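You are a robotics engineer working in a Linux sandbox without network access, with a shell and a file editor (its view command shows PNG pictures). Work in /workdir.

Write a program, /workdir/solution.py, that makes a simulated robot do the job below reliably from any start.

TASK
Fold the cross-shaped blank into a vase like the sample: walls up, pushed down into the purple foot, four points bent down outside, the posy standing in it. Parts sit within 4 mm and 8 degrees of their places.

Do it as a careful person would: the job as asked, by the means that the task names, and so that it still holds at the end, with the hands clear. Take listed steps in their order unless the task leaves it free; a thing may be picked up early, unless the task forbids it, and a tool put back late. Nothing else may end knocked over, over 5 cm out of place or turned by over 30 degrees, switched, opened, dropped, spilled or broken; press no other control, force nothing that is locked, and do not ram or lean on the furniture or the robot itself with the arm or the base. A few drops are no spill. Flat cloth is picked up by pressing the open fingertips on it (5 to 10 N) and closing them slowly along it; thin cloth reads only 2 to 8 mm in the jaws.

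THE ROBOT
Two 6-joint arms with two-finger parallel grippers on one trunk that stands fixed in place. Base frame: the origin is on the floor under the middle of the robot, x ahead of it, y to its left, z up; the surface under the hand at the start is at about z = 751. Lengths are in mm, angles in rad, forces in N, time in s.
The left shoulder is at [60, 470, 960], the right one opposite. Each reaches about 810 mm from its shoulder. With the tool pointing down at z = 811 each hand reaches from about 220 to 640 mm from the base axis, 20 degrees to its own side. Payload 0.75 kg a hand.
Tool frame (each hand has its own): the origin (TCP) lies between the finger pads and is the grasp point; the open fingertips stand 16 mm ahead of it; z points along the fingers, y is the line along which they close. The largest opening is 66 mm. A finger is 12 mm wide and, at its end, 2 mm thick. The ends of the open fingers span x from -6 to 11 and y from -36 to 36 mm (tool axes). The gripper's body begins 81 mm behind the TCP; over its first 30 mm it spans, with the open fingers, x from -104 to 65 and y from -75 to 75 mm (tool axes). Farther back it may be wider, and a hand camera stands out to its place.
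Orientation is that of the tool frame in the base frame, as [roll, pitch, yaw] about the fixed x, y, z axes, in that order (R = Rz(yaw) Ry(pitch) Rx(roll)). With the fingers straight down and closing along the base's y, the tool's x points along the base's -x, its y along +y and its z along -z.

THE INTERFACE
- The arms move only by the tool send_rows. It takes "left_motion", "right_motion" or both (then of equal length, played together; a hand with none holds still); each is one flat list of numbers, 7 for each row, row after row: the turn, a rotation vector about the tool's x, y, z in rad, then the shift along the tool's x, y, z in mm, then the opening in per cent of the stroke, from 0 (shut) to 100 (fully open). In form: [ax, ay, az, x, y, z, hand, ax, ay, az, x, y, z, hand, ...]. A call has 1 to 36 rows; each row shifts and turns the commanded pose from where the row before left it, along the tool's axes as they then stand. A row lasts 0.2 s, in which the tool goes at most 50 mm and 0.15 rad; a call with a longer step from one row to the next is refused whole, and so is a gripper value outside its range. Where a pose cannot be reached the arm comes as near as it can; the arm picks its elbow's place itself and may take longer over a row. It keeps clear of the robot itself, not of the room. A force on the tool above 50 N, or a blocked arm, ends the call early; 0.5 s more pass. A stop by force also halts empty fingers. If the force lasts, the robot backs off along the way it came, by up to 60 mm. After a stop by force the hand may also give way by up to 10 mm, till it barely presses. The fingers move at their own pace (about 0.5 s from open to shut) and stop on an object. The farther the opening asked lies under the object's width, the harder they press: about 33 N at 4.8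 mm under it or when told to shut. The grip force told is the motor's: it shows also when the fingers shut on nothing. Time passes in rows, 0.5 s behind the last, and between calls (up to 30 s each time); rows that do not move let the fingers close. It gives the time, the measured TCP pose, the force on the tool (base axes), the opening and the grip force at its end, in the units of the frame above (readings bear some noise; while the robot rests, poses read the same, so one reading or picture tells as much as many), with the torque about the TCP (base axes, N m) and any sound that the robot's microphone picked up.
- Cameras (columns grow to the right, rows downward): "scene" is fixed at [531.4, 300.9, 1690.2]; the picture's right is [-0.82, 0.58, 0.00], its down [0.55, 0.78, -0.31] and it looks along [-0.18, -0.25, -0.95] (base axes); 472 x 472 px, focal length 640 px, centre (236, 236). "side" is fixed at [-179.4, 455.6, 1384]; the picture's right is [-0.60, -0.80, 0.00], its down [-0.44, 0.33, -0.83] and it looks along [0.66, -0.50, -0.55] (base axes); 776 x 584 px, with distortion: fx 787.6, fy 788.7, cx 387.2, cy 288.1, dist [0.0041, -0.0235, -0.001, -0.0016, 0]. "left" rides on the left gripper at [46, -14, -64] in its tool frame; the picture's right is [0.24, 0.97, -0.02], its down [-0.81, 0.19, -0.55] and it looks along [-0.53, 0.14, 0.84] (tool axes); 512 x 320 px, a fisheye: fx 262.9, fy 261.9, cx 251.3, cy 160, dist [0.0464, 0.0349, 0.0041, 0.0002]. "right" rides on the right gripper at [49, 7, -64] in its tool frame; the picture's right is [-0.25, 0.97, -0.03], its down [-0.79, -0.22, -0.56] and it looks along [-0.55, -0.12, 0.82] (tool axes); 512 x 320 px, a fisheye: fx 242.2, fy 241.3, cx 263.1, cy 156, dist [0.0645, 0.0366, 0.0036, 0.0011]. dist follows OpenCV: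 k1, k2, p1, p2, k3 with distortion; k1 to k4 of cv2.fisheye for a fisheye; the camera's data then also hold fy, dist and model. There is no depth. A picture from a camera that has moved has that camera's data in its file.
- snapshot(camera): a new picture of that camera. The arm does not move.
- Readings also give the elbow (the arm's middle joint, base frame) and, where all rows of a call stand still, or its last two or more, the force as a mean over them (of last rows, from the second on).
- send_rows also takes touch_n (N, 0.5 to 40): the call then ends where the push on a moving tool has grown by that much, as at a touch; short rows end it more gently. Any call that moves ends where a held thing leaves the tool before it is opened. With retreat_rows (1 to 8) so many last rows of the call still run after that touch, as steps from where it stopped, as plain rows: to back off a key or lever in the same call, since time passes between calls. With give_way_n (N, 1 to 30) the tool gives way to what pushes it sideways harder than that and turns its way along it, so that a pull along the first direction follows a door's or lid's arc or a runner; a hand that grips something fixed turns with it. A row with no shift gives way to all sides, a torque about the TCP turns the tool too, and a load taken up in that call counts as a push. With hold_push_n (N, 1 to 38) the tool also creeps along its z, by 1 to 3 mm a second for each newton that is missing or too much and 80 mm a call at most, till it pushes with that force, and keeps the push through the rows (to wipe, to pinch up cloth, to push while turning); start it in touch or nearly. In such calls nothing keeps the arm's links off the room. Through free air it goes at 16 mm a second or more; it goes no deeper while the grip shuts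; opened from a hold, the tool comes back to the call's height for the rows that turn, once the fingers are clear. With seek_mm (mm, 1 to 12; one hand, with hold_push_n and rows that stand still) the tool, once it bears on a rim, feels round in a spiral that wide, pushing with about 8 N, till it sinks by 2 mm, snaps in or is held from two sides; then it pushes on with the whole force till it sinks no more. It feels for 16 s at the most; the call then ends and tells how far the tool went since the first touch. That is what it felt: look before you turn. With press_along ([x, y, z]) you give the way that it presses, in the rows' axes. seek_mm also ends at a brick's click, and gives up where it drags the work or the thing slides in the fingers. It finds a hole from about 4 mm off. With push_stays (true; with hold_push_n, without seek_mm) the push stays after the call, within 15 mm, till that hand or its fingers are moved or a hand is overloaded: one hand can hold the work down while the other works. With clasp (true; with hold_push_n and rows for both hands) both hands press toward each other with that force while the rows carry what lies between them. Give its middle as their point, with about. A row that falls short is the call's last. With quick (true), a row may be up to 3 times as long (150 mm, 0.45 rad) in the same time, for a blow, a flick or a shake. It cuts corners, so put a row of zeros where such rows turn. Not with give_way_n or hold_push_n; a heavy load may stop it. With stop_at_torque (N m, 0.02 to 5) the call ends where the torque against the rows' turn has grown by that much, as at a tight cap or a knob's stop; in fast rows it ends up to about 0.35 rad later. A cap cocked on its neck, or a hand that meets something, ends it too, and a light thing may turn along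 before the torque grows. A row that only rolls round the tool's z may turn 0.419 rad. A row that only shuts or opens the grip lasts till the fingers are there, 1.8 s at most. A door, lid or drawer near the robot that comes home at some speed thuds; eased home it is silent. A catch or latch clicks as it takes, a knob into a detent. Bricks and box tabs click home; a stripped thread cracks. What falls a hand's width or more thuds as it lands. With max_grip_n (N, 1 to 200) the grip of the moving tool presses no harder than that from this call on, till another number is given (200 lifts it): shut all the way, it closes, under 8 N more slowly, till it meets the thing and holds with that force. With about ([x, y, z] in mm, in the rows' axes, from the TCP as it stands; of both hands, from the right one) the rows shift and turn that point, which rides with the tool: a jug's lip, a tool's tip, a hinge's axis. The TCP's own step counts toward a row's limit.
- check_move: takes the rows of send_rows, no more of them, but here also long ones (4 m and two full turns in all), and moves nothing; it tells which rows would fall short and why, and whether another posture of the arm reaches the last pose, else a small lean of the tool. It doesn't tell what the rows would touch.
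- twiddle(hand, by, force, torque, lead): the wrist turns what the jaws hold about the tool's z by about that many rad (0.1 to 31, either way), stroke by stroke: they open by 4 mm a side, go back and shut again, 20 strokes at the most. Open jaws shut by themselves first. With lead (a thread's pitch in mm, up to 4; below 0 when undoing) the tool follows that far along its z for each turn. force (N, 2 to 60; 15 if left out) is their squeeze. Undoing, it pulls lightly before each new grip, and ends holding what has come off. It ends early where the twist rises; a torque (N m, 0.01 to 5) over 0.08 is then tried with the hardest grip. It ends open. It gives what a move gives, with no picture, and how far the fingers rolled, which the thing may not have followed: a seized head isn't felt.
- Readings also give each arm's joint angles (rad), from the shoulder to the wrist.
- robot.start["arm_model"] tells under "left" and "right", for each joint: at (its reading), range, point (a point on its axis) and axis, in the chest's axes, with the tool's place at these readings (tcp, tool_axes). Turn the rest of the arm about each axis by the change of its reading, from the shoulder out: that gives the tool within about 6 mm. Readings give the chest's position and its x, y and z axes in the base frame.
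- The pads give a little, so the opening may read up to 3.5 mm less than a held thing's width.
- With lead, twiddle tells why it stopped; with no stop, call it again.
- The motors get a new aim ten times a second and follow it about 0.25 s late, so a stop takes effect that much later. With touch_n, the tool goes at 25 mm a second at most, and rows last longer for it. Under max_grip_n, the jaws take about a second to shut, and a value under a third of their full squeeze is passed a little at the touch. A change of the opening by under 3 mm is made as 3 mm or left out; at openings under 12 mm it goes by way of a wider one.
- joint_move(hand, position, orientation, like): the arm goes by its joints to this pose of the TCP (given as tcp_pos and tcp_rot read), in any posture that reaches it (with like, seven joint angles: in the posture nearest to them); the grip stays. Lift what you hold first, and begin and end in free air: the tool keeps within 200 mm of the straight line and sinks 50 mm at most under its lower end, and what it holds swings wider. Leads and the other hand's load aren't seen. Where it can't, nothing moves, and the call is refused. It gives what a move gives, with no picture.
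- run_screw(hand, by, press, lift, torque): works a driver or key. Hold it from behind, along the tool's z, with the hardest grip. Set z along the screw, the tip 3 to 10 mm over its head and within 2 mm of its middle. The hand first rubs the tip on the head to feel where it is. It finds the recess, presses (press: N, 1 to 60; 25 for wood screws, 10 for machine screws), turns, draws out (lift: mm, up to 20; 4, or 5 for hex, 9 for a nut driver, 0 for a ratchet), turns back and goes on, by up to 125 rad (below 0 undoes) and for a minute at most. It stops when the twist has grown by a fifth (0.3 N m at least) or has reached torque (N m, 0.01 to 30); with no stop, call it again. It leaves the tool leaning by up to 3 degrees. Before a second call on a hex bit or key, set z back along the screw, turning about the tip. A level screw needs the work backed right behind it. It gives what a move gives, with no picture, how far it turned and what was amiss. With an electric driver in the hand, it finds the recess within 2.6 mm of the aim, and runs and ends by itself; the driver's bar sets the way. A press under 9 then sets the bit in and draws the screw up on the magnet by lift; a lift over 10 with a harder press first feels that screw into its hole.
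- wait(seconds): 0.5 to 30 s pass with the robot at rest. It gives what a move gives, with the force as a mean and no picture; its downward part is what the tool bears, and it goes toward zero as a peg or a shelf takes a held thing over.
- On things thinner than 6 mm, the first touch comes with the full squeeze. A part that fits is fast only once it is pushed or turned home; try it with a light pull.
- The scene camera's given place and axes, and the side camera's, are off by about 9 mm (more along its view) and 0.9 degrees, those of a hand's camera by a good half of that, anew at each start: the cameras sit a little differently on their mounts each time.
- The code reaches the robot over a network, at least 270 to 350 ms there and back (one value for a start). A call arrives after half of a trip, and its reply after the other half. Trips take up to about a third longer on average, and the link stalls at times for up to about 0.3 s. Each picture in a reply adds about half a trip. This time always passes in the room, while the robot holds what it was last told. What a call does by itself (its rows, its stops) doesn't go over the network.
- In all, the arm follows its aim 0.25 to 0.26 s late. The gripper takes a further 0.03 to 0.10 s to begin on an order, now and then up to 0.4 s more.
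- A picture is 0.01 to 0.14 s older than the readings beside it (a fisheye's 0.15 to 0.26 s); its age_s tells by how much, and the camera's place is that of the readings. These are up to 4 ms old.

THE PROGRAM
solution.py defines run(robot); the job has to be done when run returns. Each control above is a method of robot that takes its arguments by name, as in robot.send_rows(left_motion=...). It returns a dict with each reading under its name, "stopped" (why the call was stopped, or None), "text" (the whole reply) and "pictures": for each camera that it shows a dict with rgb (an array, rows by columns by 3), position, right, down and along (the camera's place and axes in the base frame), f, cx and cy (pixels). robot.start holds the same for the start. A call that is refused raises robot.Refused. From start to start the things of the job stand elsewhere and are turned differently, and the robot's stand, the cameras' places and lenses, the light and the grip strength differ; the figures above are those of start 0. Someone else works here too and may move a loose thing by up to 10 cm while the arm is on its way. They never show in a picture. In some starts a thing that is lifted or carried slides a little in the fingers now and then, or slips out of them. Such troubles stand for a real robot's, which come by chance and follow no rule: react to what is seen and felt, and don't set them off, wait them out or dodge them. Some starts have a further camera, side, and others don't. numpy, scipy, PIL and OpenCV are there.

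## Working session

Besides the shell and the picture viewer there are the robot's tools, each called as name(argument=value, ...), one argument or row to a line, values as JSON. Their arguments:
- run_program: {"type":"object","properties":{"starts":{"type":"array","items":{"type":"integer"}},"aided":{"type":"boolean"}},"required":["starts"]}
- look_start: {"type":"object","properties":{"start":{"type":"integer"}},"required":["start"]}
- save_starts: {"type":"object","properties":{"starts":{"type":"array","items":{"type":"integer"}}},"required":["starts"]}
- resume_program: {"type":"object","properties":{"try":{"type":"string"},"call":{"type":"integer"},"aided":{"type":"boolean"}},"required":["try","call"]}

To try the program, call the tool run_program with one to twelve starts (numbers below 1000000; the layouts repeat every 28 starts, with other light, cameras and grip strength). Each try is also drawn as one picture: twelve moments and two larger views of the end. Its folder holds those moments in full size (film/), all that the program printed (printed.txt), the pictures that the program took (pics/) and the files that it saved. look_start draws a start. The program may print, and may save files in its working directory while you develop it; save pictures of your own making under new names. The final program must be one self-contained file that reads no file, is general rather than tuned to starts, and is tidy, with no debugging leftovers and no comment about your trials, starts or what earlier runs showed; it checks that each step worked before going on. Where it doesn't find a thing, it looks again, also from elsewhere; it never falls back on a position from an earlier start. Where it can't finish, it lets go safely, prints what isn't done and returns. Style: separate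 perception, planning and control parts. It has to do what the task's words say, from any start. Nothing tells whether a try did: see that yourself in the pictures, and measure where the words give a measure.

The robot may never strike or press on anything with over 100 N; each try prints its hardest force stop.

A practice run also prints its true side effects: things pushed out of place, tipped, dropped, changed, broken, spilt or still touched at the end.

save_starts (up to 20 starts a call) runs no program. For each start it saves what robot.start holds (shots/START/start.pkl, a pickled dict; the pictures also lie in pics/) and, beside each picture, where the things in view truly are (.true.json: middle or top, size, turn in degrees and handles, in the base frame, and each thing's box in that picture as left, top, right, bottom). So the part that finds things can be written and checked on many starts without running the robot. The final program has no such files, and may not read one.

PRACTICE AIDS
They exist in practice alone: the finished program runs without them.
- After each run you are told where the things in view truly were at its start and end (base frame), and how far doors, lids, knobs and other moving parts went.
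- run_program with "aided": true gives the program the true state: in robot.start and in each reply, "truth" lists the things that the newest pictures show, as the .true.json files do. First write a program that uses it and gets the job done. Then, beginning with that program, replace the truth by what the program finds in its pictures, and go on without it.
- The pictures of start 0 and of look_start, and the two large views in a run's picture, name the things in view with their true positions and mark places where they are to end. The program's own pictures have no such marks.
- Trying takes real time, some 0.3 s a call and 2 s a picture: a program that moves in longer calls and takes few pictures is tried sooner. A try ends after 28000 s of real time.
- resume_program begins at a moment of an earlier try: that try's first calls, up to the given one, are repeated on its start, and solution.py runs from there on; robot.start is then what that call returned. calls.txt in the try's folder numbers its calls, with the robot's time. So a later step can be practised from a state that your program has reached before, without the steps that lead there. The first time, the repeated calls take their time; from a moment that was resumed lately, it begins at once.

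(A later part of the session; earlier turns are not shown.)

run_program(
  starts=[903017,903023,903024,917026,917004,917002,931027,931009,945021,945016,959008,959022],
)

```text
start 903017: the program ran to its end; ended at 975 s after 386 calls; force stops 0; side effects: none; picture: runs/057_start903017/film.png
truly, at the start (base frame, mm): purple vase foot middle [460.0, -121.0, 782.0], turned 33.0 degrees; blossom vase blank middle [388.0, 140.0, 794.0], turned 105.0 degrees; paper posy middle [303.0, -178.0, 850.0], turned -158.0 degrees; blossom vase blank left wall middle [405.0, 80.0, 794.0], turned to -0.2 degrees (shut 90.0, open 0.0); blossom vase blank left point middle [418.0, 33.0, 794.0], turned to -0.0 degrees (shut -122.0, open 0.0); blossom vase blank back wall middle [327.0, 123.0, 794.0], turned to -0.1 degrees (shut 90.0, open 0.0); blossom vase blank back point middle [281.0, 111.0, 794.0], turned to -0.0 degrees (shut -122.0, open 0.0); folding board middle [371.0, -8.0, 775.0], turned -95.0 degrees; blossom vase blank front wall middle [449.0, 157.0, 794.0], turned to -0.1 degrees (shut 90.0, open 0.0); blossom vase blank right wall middle [371.0, 201.0, 794.0], turned to -0.2 degrees (shut 90.0, open 0.0); blossom vase blank front point middle [495.0, 170.0, 794.0], turned to -0.0 degrees (shut -122.0, open 0.0); blossom vase blank right point middle [358.0, 247.0, 794.0], turned to -0.0 degrees (shut -122.0, open 0.0); sample vase middle [404.0, -257.0, 861.0], turned -95.0 degrees; lilac blossom paper middle [634.0, -25.0, 757.0], its own corners [[673.0, 48.0, 756.0], [667.0, -102.0, 756.0], [667.0, -101.0, 756.0], [673.0, 48.0, 756.0]], 51% lying open; red paper vase middle [645.0, 169.0, 776.0], turned -36.0 degrees; crumpled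 green paper ball middle [538.0, 334.0, 769.0], turned -97.0 degrees
truly, at the end (base frame, mm): purple vase foot middle [327.0, -14.0, 782.0], turned 19.0 degrees; blossom vase blank middle [327.0, -14.0, 768.0], turned 19.0 degrees; paper posy middle [325.0, -8.0, 855.0], turned -159.0 degrees; sample vase middle [405.0, -255.0, 861.0], turned -95.0 degrees; wooden plaque middle [496.0, -516.0, 758.0], turned -85.0 degrees; wooden plaque middle [491.0, -647.0, 758.0], turned -81.0 degrees; crumpled green paper ball middle [538.0, 334.0, 769.0], turned -97.0 degrees; red origami paper middle [598.0, 437.0, 756.0], its own corners [[521.0, 510.0, 756.0], [525.0, 360.0, 759.0], [675.0, 364.0, 756.0], [671.0, 514.0, 759.0]], 100% lying open
truly, parts that move: blossom vase blank left wall turns from 90 (shut) to 0 (open) degrees: -0.2 at the start, -0.7 to 99.6 on the way, 88.4 at the end; blossom vase blank left point turns from -122 (shut) to 0 (open) degrees: -0 at the start, -178 to -0 on the way, -107.5 at the end; blossom vase blank back wall turns from 90 (shut) to 0 (open) degrees: -0.1 at the start, -1.1 to 104.4 on the way, 88.2 at the end; blossom vase blank back point turns from -122 (shut) to 0 (open) degrees: -0 at the start, -178 to 0.3 on the way, -107.3 at the end; blossom vase blank front wall turns from 90 (shut) to 0 (open) degrees: -0.1 at the start, -0.1 to 102.9 on the way, 89 at the end; blossom vase blank right wall turns from 90 (shut) to 0 (open) degrees: -0.2 at the start, -0.2 to 99.5 on the way, 88.9 at the end; blossom vase blank front point turns from -122 (shut) to 0 (open) degrees: -0 at the start, -178 to -0 on the way, -107.4 at the end; blossom vase blank right point turns from -122 (shut) to 0 (open) degrees: -0 at the start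, -178 to -0 on the way, -107.4 at the end
Setback: the wall is not well in the fingers.
The vase is finished.

start 903023: the program ran to its end; ended at 989 s after 396 calls; force stops 0; side effects: none; picture: runs/057_start903023/film.png
truly, at the start (base frame, mm): purple vase foot middle [422.0, -34.0, 767.0], turned 35.0 degrees; blossom vase blank middle [338.0, 170.0, 779.0], turned -96.0 degrees; paper posy middle [338.0, -126.0, 835.0], turned -60.0 degrees; blossom vase blank right wall middle [332.0, 108.0, 779.0], turned to -0.1 degrees (shut 90.0, open 0.0); blossom vase blank front wall middle [276.0, 177.0, 779.0], turned to -0.1 degrees (shut 90.0, open 0.0); blossom vase blank back wall middle [401.0, 164.0, 779.0], turned to -0.1 degrees (shut 90.0, open 0.0); blossom vase blank right point middle [327.0, 60.0, 779.0], turned to -0.0 degrees (shut -122.0, open 0.0); blossom vase blank left wall middle [345.0, 233.0, 779.0], turned to -0.2 degrees (shut 90.0, open 0.0); blossom vase blank front point middle [228.0, 182.0, 779.0], turned to -0.0 degrees (shut -122.0, open 0.0); blossom vase blank back point middle [449.0, 159.0, 779.0], turned to -0.0 degrees (shut -122.0, open 0.0); blossom vase blank left point middle [350.0, 281.0, 779.0], turned to -0.0 degrees (shut -122.0, open 0.0); folding board middle [357.0, 18.0, 760.0], turned -82.0 degrees; sample vase middle [441.0, -218.0, 846.0], turned -82.0 degrees; crumpled green paper ball middle [487.0, 325.0, 754.0], turned -75.0 degrees; cotton swab middle [628.0, 201.0, 780.0], turned -95.0 degrees; cotton swab middle [631.0, 201.0, 780.0], turned 23.0 degrees
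truly, at the end (base frame, mm): purple vase foot middle [380.0, 46.0, 767.0], turned 19.0 degrees; paper posy middle [375.0, 45.0, 840.0], turned -74.0 degrees; crumpled green paper ball middle [487.0, 325.0, 754.0], turned -75.0 degrees; red origami paper middle [536.0, 449.0, 741.0], its own corners [[450.0, 511.0, 741.0], [475.0, 363.0, 744.0], [623.0, 387.0, 741.0], [598.0, 535.0, 744.0]], 100% lying open; sample vase middle [441.0, -218.0, 846.0], turned -82.0 degrees; green origami paper middle [522.0, 653.0, 741.0], its own corners [[446.0, 728.0, 744.0], [447.0, 578.0, 741.0], [597.0, 579.0, 744.0], [596.0, 729.0, 741.0]], 100% lying open; wooden plaque middle [563.0, -562.0, 743.0], turned -67.0 degrees; wooden plaque middle [586.0, -423.0, 743.0], turned -108.0 degrees
truly, parts that move: blossom vase blank right wall turns from 90 (shut) to 0 (open) degrees: -0.1 at the start, -0.9 to 104.3 on the way, 88.1 at the end; blossom vase blank front wall turns from 90 (shut) to 0 (open) degrees: -0.1 at the start, -0.1 to 104.1 on the way, 89.9 at the end; blossom vase blank back wall turns from 90 (shut) to 0 (open) degrees: -0.1 at the start, -1 to 106.4 on the way, 87.3 at the end; blossom vase blank right point turns from -122 (shut) to 0 (open) degrees: -0 at the start, -178 to -0 on the way, -107.5 at the end; blossom vase blank left wall turns from 90 (shut) to 0 (open) degrees: -0.2 at the start, -0.2 to 104.6 on the way, 89.1 at the end; blossom vase blank front point turns from -122 (shut) to 0 (open) degrees: -0 at the start, -178 to -0 on the way, -107.4 at the end; blossom vase blank back point turns from -122 (shut) to 0 (open) degrees: -0 at the start, -178 to -0 on the way, -107.4 at the end; blossom vase blank left point turns from -122 (shut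) to 0 (open) degrees: -0 at the start, -178 to -0 on the way, -107.5 at the end
Setback: the left arm finds no free way.
The vase is finished.

start 903024: the program ran to its end; ended at 969 s after 386 calls; force stops 0; side effects: none; picture: runs/057_start903024/film.png
truly, at the start (base frame, mm): purple vase foot middle [334.0, -35.0, 767.0], turned 145.0 degrees; blossom vase blank middle [333.0, 141.0, 779.0], turned 111.0 degrees; paper posy middle [337.0, -160.0, 834.0], turned -151.0 degrees; blossom vase blank back wall middle [275.0, 118.0, 779.0], turned to -0.1 degrees (shut 90.0, open 0.0); blossom vase blank left wall middle [356.0, 82.0, 779.0], turned to -0.2 degrees (shut 90.0, open 0.0); blossom vase blank right wall middle [311.0, 200.0, 779.0], turned to -0.2 degrees (shut 90.0, open 0.0); blossom vase blank front wall middle [392.0, 163.0, 779.0], turned to -0.1 degrees (shut 90.0, open 0.0); blossom vase blank back point middle [230.0, 101.0, 779.0], turned to -0.0 degrees (shut -122.0, open 0.0); blossom vase blank left point middle [373.0, 37.0, 779.0], turned to -0.0 degrees (shut -122.0, open 0.0); blossom vase blank right point middle [294.0, 245.0, 779.0], turned to -0.0 degrees (shut -122.0, open 0.0); blossom vase blank front point middle [437.0, 180.0, 779.0], turned to -0.0 degrees (shut -122.0, open 0.0); folding board middle [352.0, -8.0, 759.0], turned -82.0 degrees; sample vase middle [438.0, -243.0, 846.0], turned -82.0 degrees; cotton swab middle [607.0, 151.0, 780.0], turned -108.0 degrees; cotton swab middle [610.0, 151.0, 780.0], turned 10.0 degrees; cotton swab middle [618.0, 143.0, 785.0], turned 8.0 degrees
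truly, at the end (base frame, mm): purple vase foot middle [337.0, -45.0, 767.0], turned 129.0 degrees; blossom vase blank middle [337.0, -45.0, 753.0], turned -141.0 degrees; paper posy middle [332.0, -43.0, 840.0], turned -138.0 degrees; sample vase middle [439.0, -245.0, 846.0], turned -82.0 degrees; wooden plaque middle [525.0, -446.0, 742.0], turned -79.0 degrees; red origami paper middle [534.0, 426.0, 741.0], its own corners [[449.0, 490.0, 741.0], [471.0, 342.0, 744.0], [619.0, 363.0, 741.0], [598.0, 511.0, 744.0]], 100% lying open; crumpled green paper ball middle [527.0, 317.0, 753.0], turned -108.0 degrees; green origami paper middle [524.0, 631.0, 741.0], its own corners [[451.0, 707.0, 744.0], [448.0, 557.0, 741.0], [598.0, 555.0, 744.0], [601.0, 705.0, 741.0]], 100% lying open; bone folder middle [536.0, -328.0, 744.0], turned 177.0 degrees
truly, parts that move: blossom vase blank back wall turns from 90 (shut) to 0 (open) degrees: -0.1 at the start, -0.2 to 102.4 on the way, 87.8 at the end; blossom vase blank left wall turns from 90 (shut) to 0 (open) degrees: -0.2 at the start, -0.3 to 104.5 on the way, 88.6 at the end; blossom vase blank right wall turns from 90 (shut) to 0 (open) degrees: -0.2 at the start, -0.9 to 105.4 on the way, 88.7 at the end; blossom vase blank front wall turns from 90 (shut) to 0 (open) degrees: -0.1 at the start, -0.3 to 105.7 on the way, 89.4 at the end; blossom vase blank back point turns from -122 (shut) to 0 (open) degrees: -0 at the start, -178 to -0 on the way, -107.4 at the end; blossom vase blank left point turns from -122 (shut) to 0 (open) degrees: -0 at the start, -178 to -0 on the way, -107.4 at the end; blossom vase blank right point turns from -122 (shut) to 0 (open) degrees: -0 at the start, -178 to -0 on the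 way, -107.5 at the end; blossom vase blank front point turns from -122 (shut) to 0 (open) degrees: -0 at the start, -178 to -0 on the way, -107.3 at the end
The vase is finished.

start 917026: the program ran to its end; ended at 1008 s after 399 calls; force stops 0; side effects: none; picture: runs/057_start917026/film.png
truly, at the start (base frame, mm): purple vase foot middle [435.0, -39.0, 782.0], turned 176.0 degrees; blossom vase blank middle [361.0, 165.0, 794.0], turned 96.0 degrees; paper posy middle [335.0, -152.0, 849.0], turned 8.0 degrees; blossom vase blank left wall middle [367.0, 102.0, 794.0], turned to -0.2 degrees (shut 90.0, open 0.0); blossom vase blank left point middle [373.0, 54.0, 794.0], turned to -0.0 degrees (shut -122.0, open 0.0); blossom vase blank back wall middle [298.0, 158.0, 794.0], turned to -0.1 degrees (shut 90.0, open 0.0); blossom vase blank back point middle [250.0, 153.0, 794.0], turned to -0.0 degrees (shut -122.0, open 0.0); blossom vase blank front wall middle [423.0, 171.0, 794.0], turned to -0.1 degrees (shut 90.0, open 0.0); sample vase middle [430.0, -228.0, 861.0], turned -88.0 degrees; blossom vase blank right wall middle [354.0, 227.0, 794.0], turned to -0.2 degrees (shut 90.0, open 0.0); folding board middle [369.0, 15.0, 774.0], turned -88.0 degrees; blossom vase blank front point middle [471.0, 177.0, 794.0], turned to -0.0 degrees (shut -122.0, open 0.0); blossom vase blank right point middle [349.0, 275.0, 794.0], turned to -0.0 degrees (shut -122.0, open 0.0); crumpled green paper ball middle [546.0, 235.0, 769.0], turned -132.0 degrees; cotton swab middle [611.0, 96.0, 795.0], turned -37.0 degrees; cotton swab middle [609.0, 100.0, 791.0], turned -62.0 degrees
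truly, at the end (base frame, mm): purple vase foot middle [315.0, -4.0, 782.0], turned 163.0 degrees; blossom vase blank middle [315.0, -4.0, 768.0], turned 163.0 degrees; paper posy middle [313.0, -7.0, 855.0], turned -13.0 degrees; wooden plaque middle [509.0, -487.0, 757.0], turned -77.0 degrees; sample vase middle [430.0, -228.0, 861.0], turned -88.0 degrees; red origami paper middle [569.0, 373.0, 756.0], its own corners [[487.0, 441.0, 756.0], [501.0, 292.0, 759.0], [650.0, 305.0, 756.0], [636.0, 454.0, 759.0]], 100% lying open; bone folder middle [558.0, -338.0, 759.0], turned -153.0 degrees; green origami paper middle [570.0, 578.0, 756.0], its own corners [[500.0, 658.0, 759.0], [490.0, 508.0, 756.0], [639.0, 498.0, 759.0], [650.0, 648.0, 756.0]], 100% lying open; wooden plaque middle [514.0, -692.0, 757.0], turned -102.0 degrees
truly, parts that move: blossom vase blank left wall turns from 90 (shut) to 0 (open) degrees: -0.2 at the start, -0.7 to 102.4 on the way, 89.3 at the end; blossom vase blank left point turns from -122 (shut) to 0 (open) degrees: -0 at the start, -178 to -0 on the way, -107.5 at the end; blossom vase blank back wall turns from 90 (shut) to 0 (open) degrees: -0.1 at the start, -0.7 to 103.7 on the way, 89.2 at the end; blossom vase blank back point turns from -122 (shut) to 0 (open) degrees: -0 at the start, -178 to -0 on the way, -107.4 at the end; blossom vase blank front wall turns from 90 (shut) to 0 (open) degrees: -0.1 at the start, -0.4 to 107.4 on the way, 88.1 at the end; blossom vase blank right wall turns from 90 (shut) to 0 (open) degrees: -0.2 at the start, -0.4 to 102.8 on the way, 88 at the end; blossom vase blank front point turns from -122 (shut) to 0 (open) degrees: -0 at the start, -178 to 0.1 on the way, -107.4 at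 the end; blossom vase blank right point turns from -122 (shut) to 0 (open) degrees: -0 at the start, -178 to -0 on the way, -107.4 at the end
The vase is finished.

start 917004: the program ran to its end; ended at 880 s after 363 calls; force stops 0; side effects: none; picture: runs/057_start917004/film.png
truly, at the start (base frame, mm): purple vase foot middle [468.0, -91.0, 778.0], turned 127.0 degrees; blossom vase blank middle [386.0, 90.0, 790.0], turned 93.0 degrees; paper posy middle [322.0, -152.0, 846.0], turned -130.0 degrees; blossom vase blank back wall middle [323.0, 87.0, 790.0], turned to -0.1 degrees (shut 90.0, open 0.0); blossom vase blank left wall middle [390.0, 28.0, 790.0], turned to -0.2 degrees (shut 90.0, open 0.0); blossom vase blank back point middle [275.0, 85.0, 790.0], turned to -0.0 degrees (shut -122.0, open 0.0); blossom vase blank right wall middle [383.0, 153.0, 790.0], turned to -0.2 degrees (shut 90.0, open 0.0); blossom vase blank left point middle [392.0, -20.0, 790.0], turned to -0.0 degrees (shut -122.0, open 0.0); blossom vase blank front wall middle [449.0, 94.0, 790.0], turned to -0.1 degrees (shut 90.0, open 0.0); blossom vase blank right point middle [381.0, 201.0, 790.0], turned to -0.0 degrees (shut -122.0, open 0.0); blossom vase blank front point middle [497.0, 96.0, 790.0], turned to -0.0 degrees (shut -122.0, open 0.0); folding board middle [373.0, -60.0, 771.0], turned -94.0 degrees; sample vase middle [409.0, -308.0, 857.0], turned -94.0 degrees; crumpled green paper ball middle [554.0, 95.0, 765.0], turned -128.0 degrees; red origami paper middle [591.0, 266.0, 752.0], its own corners [[513.0, 338.0, 752.0], [520.0, 188.0, 755.0], [669.0, 195.0, 752.0], [663.0, 345.0, 755.0]], 100% lying open; lilac blossom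 paper middle [635.0, -195.0, 753.0], its own corners [[673.0, -121.0, 752.0], [669.0, -271.0, 752.0], [669.0, -271.0, 752.0], [673.0, -121.0, 752.0]], 51% lying open
truly, at the end (base frame, mm): purple vase foot middle [430.0, -90.0, 778.0], turned 111.0 degrees; blossom vase blank middle [430.0, -90.0, 764.0], turned 21.0 degrees; paper posy middle [429.0, -82.0, 851.0], turned -158.0 degrees; sample vase middle [409.0, -307.0, 857.0], turned -94.0 degrees; wooden plaque middle [495.0, -628.0, 754.0], turned -141.0 degrees; bone folder middle [605.0, -483.0, 755.0], turned -34.0 degrees; blossom vase blank front point middle [444.0, -126.0, 835.0], turned to -107.4 degrees (shut -122.0, open 0.0); green origami paper middle [602.0, 471.0, 752.0], its own corners [[536.0, 554.0, 755.0], [519.0, 405.0, 752.0], [668.0, 388.0, 755.0], [685.0, 537.0, 752.0]], 100% lying open; blossom vase blank left point middle [393.0, -105.0, 835.0], turned to -107.5 degrees (shut -122.0, open 0.0)
truly, parts that move: blossom vase blank back wall turns from 90 (shut) to 0 (open) degrees: -0.1 at the start, -0.3 to 105.6 on the way, 88.3 at the end; blossom vase blank left wall turns from 90 (shut) to 0 (open) degrees: -0.2 at the start, -0.6 to 103.9 on the way, 88 at the end; blossom vase blank back point turns from -122 (shut) to 0 (open) degrees: -0 at the start, -178 to -0 on the way, -107.4 at the end; blossom vase blank right wall turns from 90 (shut) to 0 (open) degrees: -0.2 at the start, -0.3 to 101.5 on the way, 89.3 at the end; blossom vase blank left point turns from -122 (shut) to 0 (open) degrees: -0 at the start, -178 to -0 on the way, -107.5 at the end; blossom vase blank front wall turns from 90 (shut) to 0 (open) degrees: -0.1 at the start, -0.7 to 103.8 on the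 way, 89 at the end; blossom vase blank right point turns from -122 (shut) to 0 (open) degrees: -0 at the start, -178 to -0 on the way, -107.5 at the end; blossom vase blank front point turns from -122 (shut) to 0 (open) degrees: -0 at the start, -178 to -0 on the way, -107.4 at the end
The vase is finished.

start 917002: the program ran to its end; ended at 1101 s after 463 calls; force stops 0; side effects: none; picture: runs/057_start917002/film.png
truly, at the start (base frame, mm): purple vase foot middle [499.0, -54.0, 786.0], turned 78.0 degrees; blossom vase blank middle [534.0, 181.0, 798.0], turned 67.0 degrees; paper posy middle [487.0, -196.0, 854.0], turned 1.0 degrees; blossom vase blank back point middle [432.0, 224.0, 798.0], turned to -0.0 degrees (shut -122.0, open 0.0); blossom vase blank back wall middle [476.0, 205.0, 798.0], turned to -0.1 degrees (shut 90.0, open 0.0); blossom vase blank left point middle [492.0, 79.0, 798.0], turned to -0.0 degrees (shut -122.0, open 0.0); blossom vase blank left wall middle [510.0, 123.0, 798.0], turned to -0.1 degrees (shut 90.0, open 0.0); folding board middle [542.0, 29.0, 779.0], turned -86.0 degrees; blossom vase blank right wall middle [559.0, 239.0, 798.0], turned to -0.2 degrees (shut 90.0, open 0.0); blossom vase blank front wall middle [593.0, 157.0, 798.0], turned to -0.1 degrees (shut 90.0, open 0.0); blossom vase blank right point middle [577.0, 284.0, 798.0], turned to -0.0 degrees (shut -122.0, open 0.0)
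truly, at the end (base frame, mm): purple vase foot middle [499.0, -55.0, 786.0], turned 77.0 degrees; paper posy middle [500.0, -57.0, 860.0], turned -6.0 degrees
truly, parts that move: blossom vase blank back point turns from -122 (shut) to 0 (open) degrees: -0 at the start, -0 to -0 on the way, -0 at the end; blossom vase blank back wall turns from 90 (shut) to 0 (open) degrees: -0.1 at the start, -0.1 to 108.9 on the way, 88.3 at the end; blossom vase blank left point turns from -122 (shut) to 0 (open) degrees: -0 at the start, -0 to -0 on the way, 0 at the end; blossom vase blank left wall turns from 90 (shut) to 0 (open) degrees: -0.1 at the start, -1.6 to 108.3 on the way, 90 at the end; blossom vase blank right wall turns from 90 (shut) to 0 (open) degrees: -0.2 at the start, -0.2 to 108 on the way, 87.2 at the end; blossom vase blank front wall turns from 90 (shut) to 0 (open) degrees: -0.1 at the start, -0.6 to 108.5 on the way, 89 at the end; blossom vase blank right point turns from -122 (shut) to 0 (open) degrees: -0 at the start, -31.5 to -0 on the way, -17.7 at the end; blossom vase blank front point turns from -122 (shut) to 0 (open) degrees: -0 at the start, -0 to -0 on the way, -0 at the end
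Setback: something was moved.
Setback: something was moved.
Setback: something was moved.
Setback: something was moved.
Setback: something was moved.
Setback: something was moved.
Setback: something was moved.
Setback: something was moved.
Setback: something was moved.
Setback: neither arm has a free way to the blank.
Setback: neither arm has a free way to the blank.
Setback: neither arm has a free way to the blank.
Setback: neither arm has a free way to the blank.
Setback: neither arm has a free way to the blank.
Setback: neither arm has a free way to the blank.
Setback: neither arm has a free way to the blank.
Setback: the fingers missed the point.
Setback: neither arm has a free way to the blank.
Setback: neither arm has a free way to the blank.
Setback: neither arm has a free way to the blank.
Setback: neither arm has a free way to the blank.
Setback: neither arm has a free way to the blank.
Setback: neither arm has a free way to the blank.
Setback: neither arm has a free way to the blank.
Setback: neither arm has a free way to the blank.
Setback: neither arm has a free way to the blank.
Not done: four points bent down.

start 931027: the program ran to its end; ended at 1042 s after 424 calls; force stops 0; side effects: none; picture: runs/057_start931027/film.png
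truly, at the start (base frame, mm): purple vase foot middle [320.0, -67.0, 780.0], turned 4.0 degrees; blossom vase blank middle [381.0, 153.0, 792.0], turned 66.0 degrees; paper posy middle [577.0, -78.0, 782.0], turned 80.0 degrees; sample vase middle [406.0, -244.0, 859.0], turned -95.0 degrees; blossom vase blank back wall middle [323.0, 179.0, 792.0], turned to -0.1 degrees (shut 90.0, open 0.0); blossom vase blank back point middle [280.0, 198.0, 792.0], turned to -0.0 degrees (shut -122.0, open 0.0); blossom vase blank left wall middle [355.0, 95.0, 792.0], turned to -0.2 degrees (shut 90.0, open 0.0); blossom vase blank right wall middle [407.0, 210.0, 792.0], turned to -0.1 degrees (shut 90.0, open 0.0); blossom vase blank left point middle [335.0, 51.0, 792.0], turned to -0.0 degrees (shut -122.0, open 0.0); blossom vase blank front wall middle [438.0, 127.0, 792.0], turned to -0.1 degrees (shut 90.0, open 0.0); blossom vase blank right point middle [426.0, 254.0, 792.0], turned to -0.0 degrees (shut -122.0, open 0.0); folding board middle [374.0, 5.0, 772.0], turned -95.0 degrees; blossom vase blank front point middle [482.0, 107.0, 792.0], turned to -0.0 degrees (shut -122.0, open 0.0); lilac blossom paper middle [616.0, -170.0, 754.0], its own corners [[656.0, -97.0, 754.0], [647.0, -247.0, 754.0], [647.0, -247.0, 754.0], [656.0, -97.0, 754.0]], 52% lying open; cotton swab middle [623.0, -22.0, 793.0], turned -102.0 degrees; cotton swab middle [629.0, -28.0, 793.0], turned -10.0 degrees
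truly, at the end (base frame, mm): purple vase foot middle [328.0, -62.0, 780.0], turned 3.0 degrees; blossom vase blank middle [328.0, -62.0, 766.0], turned 3.0 degrees; paper posy middle [329.0, -54.0, 853.0], turned -176.0 degrees; wooden plaque middle [458.0, -567.0, 755.0], turned -95.0 degrees; sample vase middle [406.0, -244.0, 859.0], turned -95.0 degrees; bone folder middle [569.0, -472.0, 756.0], turned 9.0 degrees; ink pad lid middle [524.0, -685.0, 769.0], turned to -0.0 degrees (shut 0.0, open 120.0); blossom vase blank front point middle [330.0, -100.0, 837.0], turned to -107.4 degrees (shut -122.0, open 0.0)
truly, parts that move: blossom vase blank back wall turns from 90 (shut) to 0 (open) degrees: -0.1 at the start, -1.1 to 103.5 on the way, 87.7 at the end; blossom vase blank back point turns from -122 (shut) to 0 (open) degrees: -0 at the start, -178 to 0.3 on the way, -107.3 at the end; blossom vase blank left wall turns from 90 (shut) to 0 (open) degrees: -0.2 at the start, -0.6 to 103.6 on the way, 88.4 at the end; blossom vase blank right wall turns from 90 (shut) to 0 (open) degrees: -0.1 at the start, -0.9 to 104.4 on the way, 88.8 at the end; blossom vase blank left point turns from -122 (shut) to 0 (open) degrees: -0 at the start, -178 to -0 on the way, -107.5 at the end; blossom vase blank front wall turns from 90 (shut) to 0 (open) degrees: -0.1 at the start, -1 to 108 on the way, 89.6 at the end; blossom vase blank right point turns from -122 (shut) to 0 (open) degrees: -0 at the start, -178 to 0.5 on the way, -107.5 at the end; blossom vase blank front point turns from -122 (shut) to 0 (open) degrees: -0 at the start, -178 to -0 on the way, -107.4 at the end
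The vase is finished.

start 931009: the program ran to its end; ended at 889 s after 348 calls; force stops 0; side effects: none; picture: runs/057_start931009/film.png
truly, at the start (base frame, mm): purple vase foot middle [489.0, -49.0, 767.0], turned -124.0 degrees; blossom vase blank middle [376.0, 147.0, 780.0], turned 100.0 degrees; paper posy middle [329.0, -118.0, 836.0], turned -29.0 degrees; blossom vase blank back wall middle [314.0, 136.0, 780.0], turned to -0.1 degrees (shut 90.0, open 0.0); blossom vase blank back point middle [267.0, 128.0, 780.0], turned to -0.0 degrees (shut -122.0, open 0.0); blossom vase blank right wall middle [366.0, 209.0, 780.0], turned to -0.2 degrees (shut 90.0, open 0.0); blossom vase blank left wall middle [387.0, 85.0, 780.0], turned to -0.2 degrees (shut 90.0, open 0.0); blossom vase blank right point middle [358.0, 256.0, 780.0], turned to -0.0 degrees (shut -122.0, open 0.0); blossom vase blank front wall middle [438.0, 157.0, 780.0], turned to -0.1 degrees (shut 90.0, open 0.0); blossom vase blank left point middle [395.0, 37.0, 780.0], turned to -0.0 degrees (shut -122.0, open 0.0); blossom vase blank front point middle [486.0, 165.0, 780.0], turned to -0.0 degrees (shut -122.0, open 0.0); sample vase middle [433.0, -250.0, 847.0], turned -89.0 degrees; folding board middle [377.0, -6.0, 761.0], turned -89.0 degrees; crumpled green paper ball middle [555.0, 186.0, 755.0], turned -93.0 degrees; cotton swab middle [613.0, 103.0, 783.0], turned -75.0 degrees; cotton swab middle [614.0, 108.0, 779.0], turned -100.0 degrees
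truly, at the end (base frame, mm): purple vase foot middle [313.0, 41.0, 768.0], turned -109.0 degrees; blossom vase blank middle [313.0, 41.0, 754.0], turned -19.0 degrees; paper posy middle [320.0, 38.0, 841.0], turned 72.0 degrees; sample vase middle [433.0, -250.0, 847.0], turned -89.0 degrees; wooden plaque middle [528.0, -532.0, 744.0], turned -56.0 degrees; red origami paper middle [576.0, 377.0, 742.0], its own corners [[494.0, 445.0, 742.0], [509.0, 295.0, 745.0], [658.0, 310.0, 742.0], [643.0, 460.0, 745.0]], 100% lying open
truly, parts that move: blossom vase blank back wall turns from 90 (shut) to 0 (open) degrees: -0.1 at the start, -0.4 to 103.7 on the way, 88.6 at the end; blossom vase blank back point turns from -122 (shut) to 0 (open) degrees: -0 at the start, -178 to -0 on the way, -107.4 at the end; blossom vase blank right wall turns from 90 (shut) to 0 (open) degrees: -0.2 at the start, -1 to 105.8 on the way, 88.4 at the end; blossom vase blank left wall turns from 90 (shut) to 0 (open) degrees: -0.2 at the start, -0.8 to 103 on the way, 88.8 at the end; blossom vase blank right point turns from -122 (shut) to 0 (open) degrees: -0 at the start, -178 to -0 on the way, -107.5 at the end; blossom vase blank front wall turns from 90 (shut) to 0 (open) degrees: -0.1 at the start, -0.1 to 101.4 on the way, 88.6 at the end; blossom vase blank left point turns from -122 (shut) to 0 (open) degrees: -0 at the start, -178 to -0 on the way, -107.5 at the end; blossom vase blank front point turns from -122 (shut) to 0 (open) degrees: -0 at the start, -178 to -0 on the way, -107.5 at the end
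The vase is finished.

start 945021: the program ran to its end; ended at 1061 s after 448 calls; force stops 0; side effects: none; picture: runs/057_start945021/film.png
truly, at the start (base frame, mm): purple vase foot middle [479.0, -75.0, 783.0], turned -132.0 degrees; blossom vase blank middle [390.0, 102.0, 795.0], turned -73.0 degrees; paper posy middle [485.0, 32.0, 851.0], turned 112.0 degrees; blossom vase blank front wall middle [330.0, 84.0, 795.0], turned to -0.1 degrees (shut 90.0, open 0.0); blossom vase blank left wall middle [372.0, 162.0, 795.0], turned to -0.2 degrees (shut 90.0, open 0.0); blossom vase blank front point middle [284.0, 70.0, 795.0], turned to -0.0 degrees (shut -122.0, open 0.0); blossom vase blank left point middle [359.0, 208.0, 795.0], turned to -0.0 degrees (shut -122.0, open 0.0); blossom vase blank right wall middle [409.0, 42.0, 795.0], turned to -0.2 degrees (shut 90.0, open 0.0); blossom vase blank back wall middle [451.0, 120.0, 795.0], turned to -0.1 degrees (shut 90.0, open 0.0); blossom vase blank right point middle [422.0, -4.0, 795.0], turned to -0.0 degrees (shut -122.0, open 0.0); blossom vase blank back point middle [497.0, 134.0, 795.0], turned to -0.0 degrees (shut -122.0, open 0.0); sample vase middle [473.0, -289.0, 862.0], turned -86.0 degrees; folding board middle [405.0, -48.0, 776.0], turned -86.0 degrees; crumpled green paper ball middle [529.0, 328.0, 770.0], turned -123.0 degrees; bone folder middle [656.0, -340.0, 760.0], turned 24.0 degrees; lilac blossom paper middle [659.0, -21.0, 758.0], its own corners [[689.0, 57.0, 757.0], [701.0, -93.0, 757.0], [701.0, -93.0, 757.0], [689.0, 57.0, 757.0]], 51% lying open
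truly, at the end (base frame, mm): purple vase foot middle [405.0, -77.0, 783.0], turned -107.0 degrees; blossom vase blank middle [405.0, -77.0, 769.0], turned 163.0 degrees; paper posy middle [411.0, -77.0, 856.0], turned 74.0 degrees; sample vase middle [473.0, -289.0, 862.0], turned -86.0 degrees; crumpled green paper ball middle [529.0, 328.0, 770.0], turned -123.0 degrees; red origami paper middle [566.0, 433.0, 757.0], its own corners [[481.0, 496.0, 757.0], [504.0, 348.0, 760.0], [652.0, 370.0, 757.0], [629.0, 518.0, 760.0]], 100% lying open; blossom vase blank back point middle [394.0, -114.0, 840.0], turned to -107.4 degrees (shut -122.0, open 0.0)
truly, parts that move: blossom vase blank front wall turns from 90 (shut) to 0 (open) degrees: -0.1 at the start, -0.5 to 106.4 on the way, 88.6 at the end; blossom vase blank left wall turns from 90 (shut) to 0 (open) degrees: -0.2 at the start, -0.8 to 106.8 on the way, 89.9 at the end; blossom vase blank front point turns from -122 (shut) to 0 (open) degrees: -0 at the start, -178 to -0 on the way, -107.4 at the end; blossom vase blank left point turns from -122 (shut) to 0 (open) degrees: -0 at the start, -178 to -0 on the way, -107.5 at the end; blossom vase blank right wall turns from 90 (shut) to 0 (open) degrees: -0.2 at the start, -0.3 to 106.8 on the way, 87.3 at the end; blossom vase blank back wall turns from 90 (shut) to 0 (open) degrees: -0.1 at the start, -0.9 to 106.9 on the way, 88.7 at the end; blossom vase blank right point turns from -122 (shut) to 0 (open) degrees: -0 at the start, -178 to -0 on the way, -107.4 at the end; blossom vase blank back point turns from -122 (shut) to 0 (open) degrees: -0 at the start, -178 to -0 on the way, -107.4 at the end
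Setback: the right arm stopped (stopped in row 10 (right hand): the held thing left the tool; the commanded pose is now the measured one).
The vase is finished.

start 945016: the program ran to its end; ended at 955 s after 374 calls; force stops 0; side effects: none; picture: runs/057_start945016/film.png
truly, at the start (base frame, mm): purple vase foot middle [398.0, -156.0, 780.0], turned -13.0 degrees; blossom vase blank middle [348.0, 3.0, 792.0], turned -99.0 degrees; paper posy middle [277.0, -101.0, 847.0], turned 79.0 degrees; blossom vase blank left wall middle [358.0, 65.0, 792.0], turned to -0.2 degrees (shut 90.0, open 0.0); blossom vase blank front wall middle [286.0, 13.0, 792.0], turned to -0.1 degrees (shut 90.0, open 0.0); blossom vase blank back wall middle [410.0, -7.0, 792.0], turned to -0.1 degrees (shut 90.0, open 0.0); blossom vase blank left point middle [366.0, 113.0, 792.0], turned to -0.0 degrees (shut -122.0, open 0.0); blossom vase blank right wall middle [338.0, -59.0, 792.0], turned to -0.2 degrees (shut 90.0, open 0.0); blossom vase blank front point middle [238.0, 21.0, 792.0], turned to -0.0 degrees (shut -122.0, open 0.0); blossom vase blank back point middle [458.0, -15.0, 792.0], turned to -0.0 degrees (shut -122.0, open 0.0); blossom vase blank right point middle [330.0, -107.0, 792.0], turned to -0.0 degrees (shut -122.0, open 0.0); sample vase middle [339.0, -395.0, 859.0], turned -98.0 degrees; folding board middle [324.0, -145.0, 772.0], turned -98.0 degrees; crumpled green paper ball middle [522.0, 70.0, 767.0], turned -49.0 degrees; cotton swab middle [621.0, -56.0, 793.0], turned -112.0 degrees; cotton swab middle [626.0, -49.0, 794.0], turned 1.0 degrees
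truly, at the end (base frame, mm): purple vase foot middle [386.0, -171.0, 780.0], turned -4.0 degrees; blossom vase blank middle [386.0, -170.0, 766.0], turned 176.0 degrees; paper posy middle [393.0, -170.0, 853.0], turned 87.0 degrees; sample vase middle [339.0, -395.0, 859.0], turned -98.0 degrees; blossom vase blank back point middle [383.0, -210.0, 837.0], turned to -107.4 degrees (shut -122.0, open 0.0); wooden plaque middle [431.0, -621.0, 755.0], turned -72.0 degrees; blossom vase blank right point middle [346.0, -168.0, 837.0], turned to -107.5 degrees (shut -122.0, open 0.0); blossom vase blank back wall middle [384.0, -197.0, 803.0], turned to 88.5 degrees (shut 90.0, open 0.0); blossom vase blank left point middle [424.0, -173.0, 837.0], turned to -107.6 degrees (shut -122.0, open 0.0); bone folder middle [550.0, -459.0, 757.0], turned -44.0 degrees; blossom vase blank right wall middle [359.0, -169.0, 803.0], turned to 88.1 degrees (shut 90.0, open 0.0); blossom vase blank left wall middle [412.0, -172.0, 803.0], turned to 89.1 degrees (shut 90.0, open 0.0); blossom vase blank front point middle [388.0, -132.0, 837.0], turned to -107.4 degrees (shut -122.0, open 0.0); blossom vase blank front wall middle [388.0, -144.0, 803.0], turned to 88.7 degrees (shut 90.0, open 0.0); eraser middle [568.0, -627.0, 759.0], turned -58.0 degrees; wooden plaque middle [427.0, -753.0, 755.0], turned -121.0 degrees
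truly, parts that move: blossom vase blank left wall turns from 90 (shut) to 0 (open) degrees: -0.2 at the start, -0.2 to 106.4 on the way, 89.1 at the end; blossom vase blank front wall turns from 90 (shut) to 0 (open) degrees: -0.1 at the start, -0.2 to 106.1 on the way, 88.7 at the end; blossom vase blank back wall turns from 90 (shut) to 0 (open) degrees: -0.1 at the start, -0.1 to 106.9 on the way, 88.5 at the end; blossom vase blank left point turns from -122 (shut) to 0 (open) degrees: -0 at the start, -178 to -0 on the way, -107.6 at the end; blossom vase blank right wall turns from 90 (shut) to 0 (open) degrees: -0.2 at the start, -0.2 to 105.7 on the way, 88.1 at the end; blossom vase blank front point turns from -122 (shut) to 0 (open) degrees: -0 at the start, -178 to -0 on the way, -107.4 at the end; blossom vase blank back point turns from -122 (shut) to 0 (open) degrees: -0 at the start, -178 to -0 on the way, -107.4 at the end; blossom vase blank right point turns from -122 (shut) to 0 (open) degrees: -0 at the start, -178 to -0 on the way, -107.5 at the end
The vase is finished.

start 959008: the program ran to its end; ended at 936 s after 373 calls; force stops 0; side effects: none; picture: runs/057_start959008/film.png
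truly, at the start (base frame, mm): purple vase foot middle [480.0, -32.0, 774.0], turned 43.0 degrees; blossom vase blank middle [408.0, 168.0, 786.0], turned -82.0 degrees; paper posy middle [344.0, -146.0, 841.0], turned -139.0 degrees; blossom vase blank front wall middle [345.0, 160.0, 786.0], turned to -0.1 degrees (shut 90.0, open 0.0); blossom vase blank front point middle [298.0, 153.0, 786.0], turned to -0.0 degrees (shut -122.0, open 0.0); blossom vase blank right wall middle [416.0, 106.0, 786.0], turned to -0.2 degrees (shut 90.0, open 0.0); blossom vase blank right point middle [423.0, 58.0, 785.0], turned to -0.0 degrees (shut -122.0, open 0.0); blossom vase blank left wall middle [399.0, 231.0, 786.0], turned to -0.2 degrees (shut 90.0, open 0.0); blossom vase blank back wall middle [470.0, 177.0, 786.0], turned to -0.1 degrees (shut 90.0, open 0.0); sample vase middle [426.0, -232.0, 853.0], turned -94.0 degrees; blossom vase blank left point middle [393.0, 278.0, 785.0], turned to -0.0 degrees (shut -122.0, open 0.0); folding board middle [392.0, 16.0, 766.0], turned -94.0 degrees; blossom vase blank back point middle [518.0, 183.0, 786.0], turned to -0.0 degrees (shut -122.0, open 0.0); crumpled green paper ball middle [585.0, 256.0, 761.0], turned -106.0 degrees; bone folder middle [524.0, -373.0, 750.0], turned -33.0 degrees; yellow paper flower middle [706.0, 127.0, 797.0], turned -136.0 degrees
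truly, at the end (base frame, mm): purple vase foot middle [381.0, 43.0, 774.0], turned 58.0 degrees; blossom vase blank middle [381.0, 43.0, 760.0], turned 148.0 degrees; paper posy middle [375.0, 47.0, 846.0], turned -115.0 degrees; wooden plaque middle [487.0, -497.0, 749.0], turned -69.0 degrees; sample vase middle [426.0, -233.0, 853.0], turned -94.0 degrees; wooden plaque middle [468.0, -630.0, 749.0], turned -100.0 degrees; bone folder middle [524.0, -373.0, 750.0], turned -33.0 degrees
truly, parts that move: blossom vase blank front wall turns from 90 (shut) to 0 (open) degrees: -0.1 at the start, -0.4 to 107.1 on the way, 89.1 at the end; blossom vase blank front point turns from -122 (shut) to 0 (open) degrees: -0 at the start, -178 to -0 on the way, -107.4 at the end; blossom vase blank right wall turns from 90 (shut) to 0 (open) degrees: -0.2 at the start, -0.5 to 103.9 on the way, 88.4 at the end; blossom vase blank right point turns from -122 (shut) to 0 (open) degrees: -0 at the start, -178 to -0 on the way, -107.6 at the end; blossom vase blank left wall turns from 90 (shut) to 0 (open) degrees: -0.2 at the start, -0.2 to 103.6 on the way, 88.8 at the end; blossom vase blank back wall turns from 90 (shut) to 0 (open) degrees: -0.1 at the start, -0.1 to 102 on the way, 88.2 at the end; blossom vase blank left point turns from -122 (shut) to 0 (open) degrees: -0 at the start, -178 to -0 on the way, -107.5 at the end; blossom vase blank back point turns from -122 (shut) to 0 (open) degrees: -0 at the start, -178 to -0 on the way, -107.4 at the end
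The vase is finished.

start 959022: the program ran to its end; ended at 1033 s after 396 calls; force stops 0; side effects: none; picture: runs/057_start959022/film.png
truly, at the start (base frame, mm): purple vase foot middle [424.0, -72.0, 783.0], turned -177.0 degrees; blossom vase blank middle [394.0, 211.0, 795.0], turned 78.0 degrees; paper posy middle [398.0, -202.0, 851.0], turned 17.0 degrees; sample vase middle [502.0, -176.0, 862.0], turned -81.0 degrees; blossom vase blank left point middle [372.0, 103.0, 795.0], turned to -0.0 degrees (shut -122.0, open 0.0); blossom vase blank back point middle [285.0, 234.0, 795.0], turned to -0.0 degrees (shut -122.0, open 0.0); blossom vase blank left wall middle [381.0, 150.0, 795.0], turned to -0.1 degrees (shut 90.0, open 0.0); blossom vase blank back wall middle [332.0, 224.0, 795.0], turned to -0.1 degrees (shut 90.0, open 0.0); blossom vase blank front wall middle [456.0, 199.0, 795.0], turned to -0.1 degrees (shut 90.0, open 0.0); blossom vase blank right wall middle [407.0, 273.0, 795.0], turned to -0.2 degrees (shut 90.0, open 0.0); folding board middle [414.0, 58.0, 776.0], turned -81.0 degrees; blossom vase blank front point middle [503.0, 189.0, 795.0], turned to -0.0 degrees (shut -122.0, open 0.0); blossom vase blank right point middle [417.0, 320.0, 795.0], turned to -0.0 degrees (shut -122.0, open 0.0); wooden plaque middle [622.0, -366.0, 759.0], turned -28.0 degrees; bone folder middle [715.0, -256.0, 760.0], turned 33.0 degrees; crumpled green paper ball middle [541.0, 275.0, 770.0], turned -69.0 degrees
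truly, at the end (base frame, mm): purple vase foot middle [341.0, 76.0, 783.0], turned 169.0 degrees; blossom vase blank middle [341.0, 76.0, 769.0], turned 169.0 degrees; paper posy middle [345.0, 77.0, 856.0], turned 81.0 degrees; blossom vase blank front point middle [348.0, 113.0, 841.0], turned to -107.3 degrees (shut -122.0, open 0.0); red origami paper middle [580.0, 494.0, 757.0], its own corners [[492.0, 553.0, 757.0], [521.0, 406.0, 760.0], [668.0, 434.0, 757.0], [640.0, 581.0, 760.0]], 100% lying open; crumpled green paper ball middle [541.0, 275.0, 770.0], turned -69.0 degrees; blossom vase blank right point middle [302.0, 83.0, 840.0], turned to -107.4 degrees (shut -122.0, open 0.0)
truly, parts that move: blossom vase blank left point turns from -122 (shut) to 0 (open) degrees: -0 at the start, -178 to -0 on the way, -107.6 at the end; blossom vase blank back point turns from -122 (shut) to 0 (open) degrees: -0 at the start, -178 to -0 on the way, -107.4 at the end; blossom vase blank left wall turns from 90 (shut) to 0 (open) degrees: -0.1 at the start, -0.8 to 100.7 on the way, 88.7 at the end; blossom vase blank back wall turns from 90 (shut) to 0 (open) degrees: -0.1 at the start, -0.3 to 99.5 on the way, 88.1 at the end; blossom vase blank front wall turns from 90 (shut) to 0 (open) degrees: -0.1 at the start, -0.6 to 102.9 on the way, 89.2 at the end; blossom vase blank right wall turns from 90 (shut) to 0 (open) degrees: -0.2 at the start, -0.2 to 101.9 on the way, 88.6 at the end; blossom vase blank front point turns from -122 (shut) to 0 (open) degrees: -0 at the start, -178 to -0 on the way, -107.3 at the end; blossom vase blank right point turns from -122 (shut) to 0 (open) degrees: -0 at the start, -178 to -0 on the way, -107.4 at the end
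The vase is finished.
```

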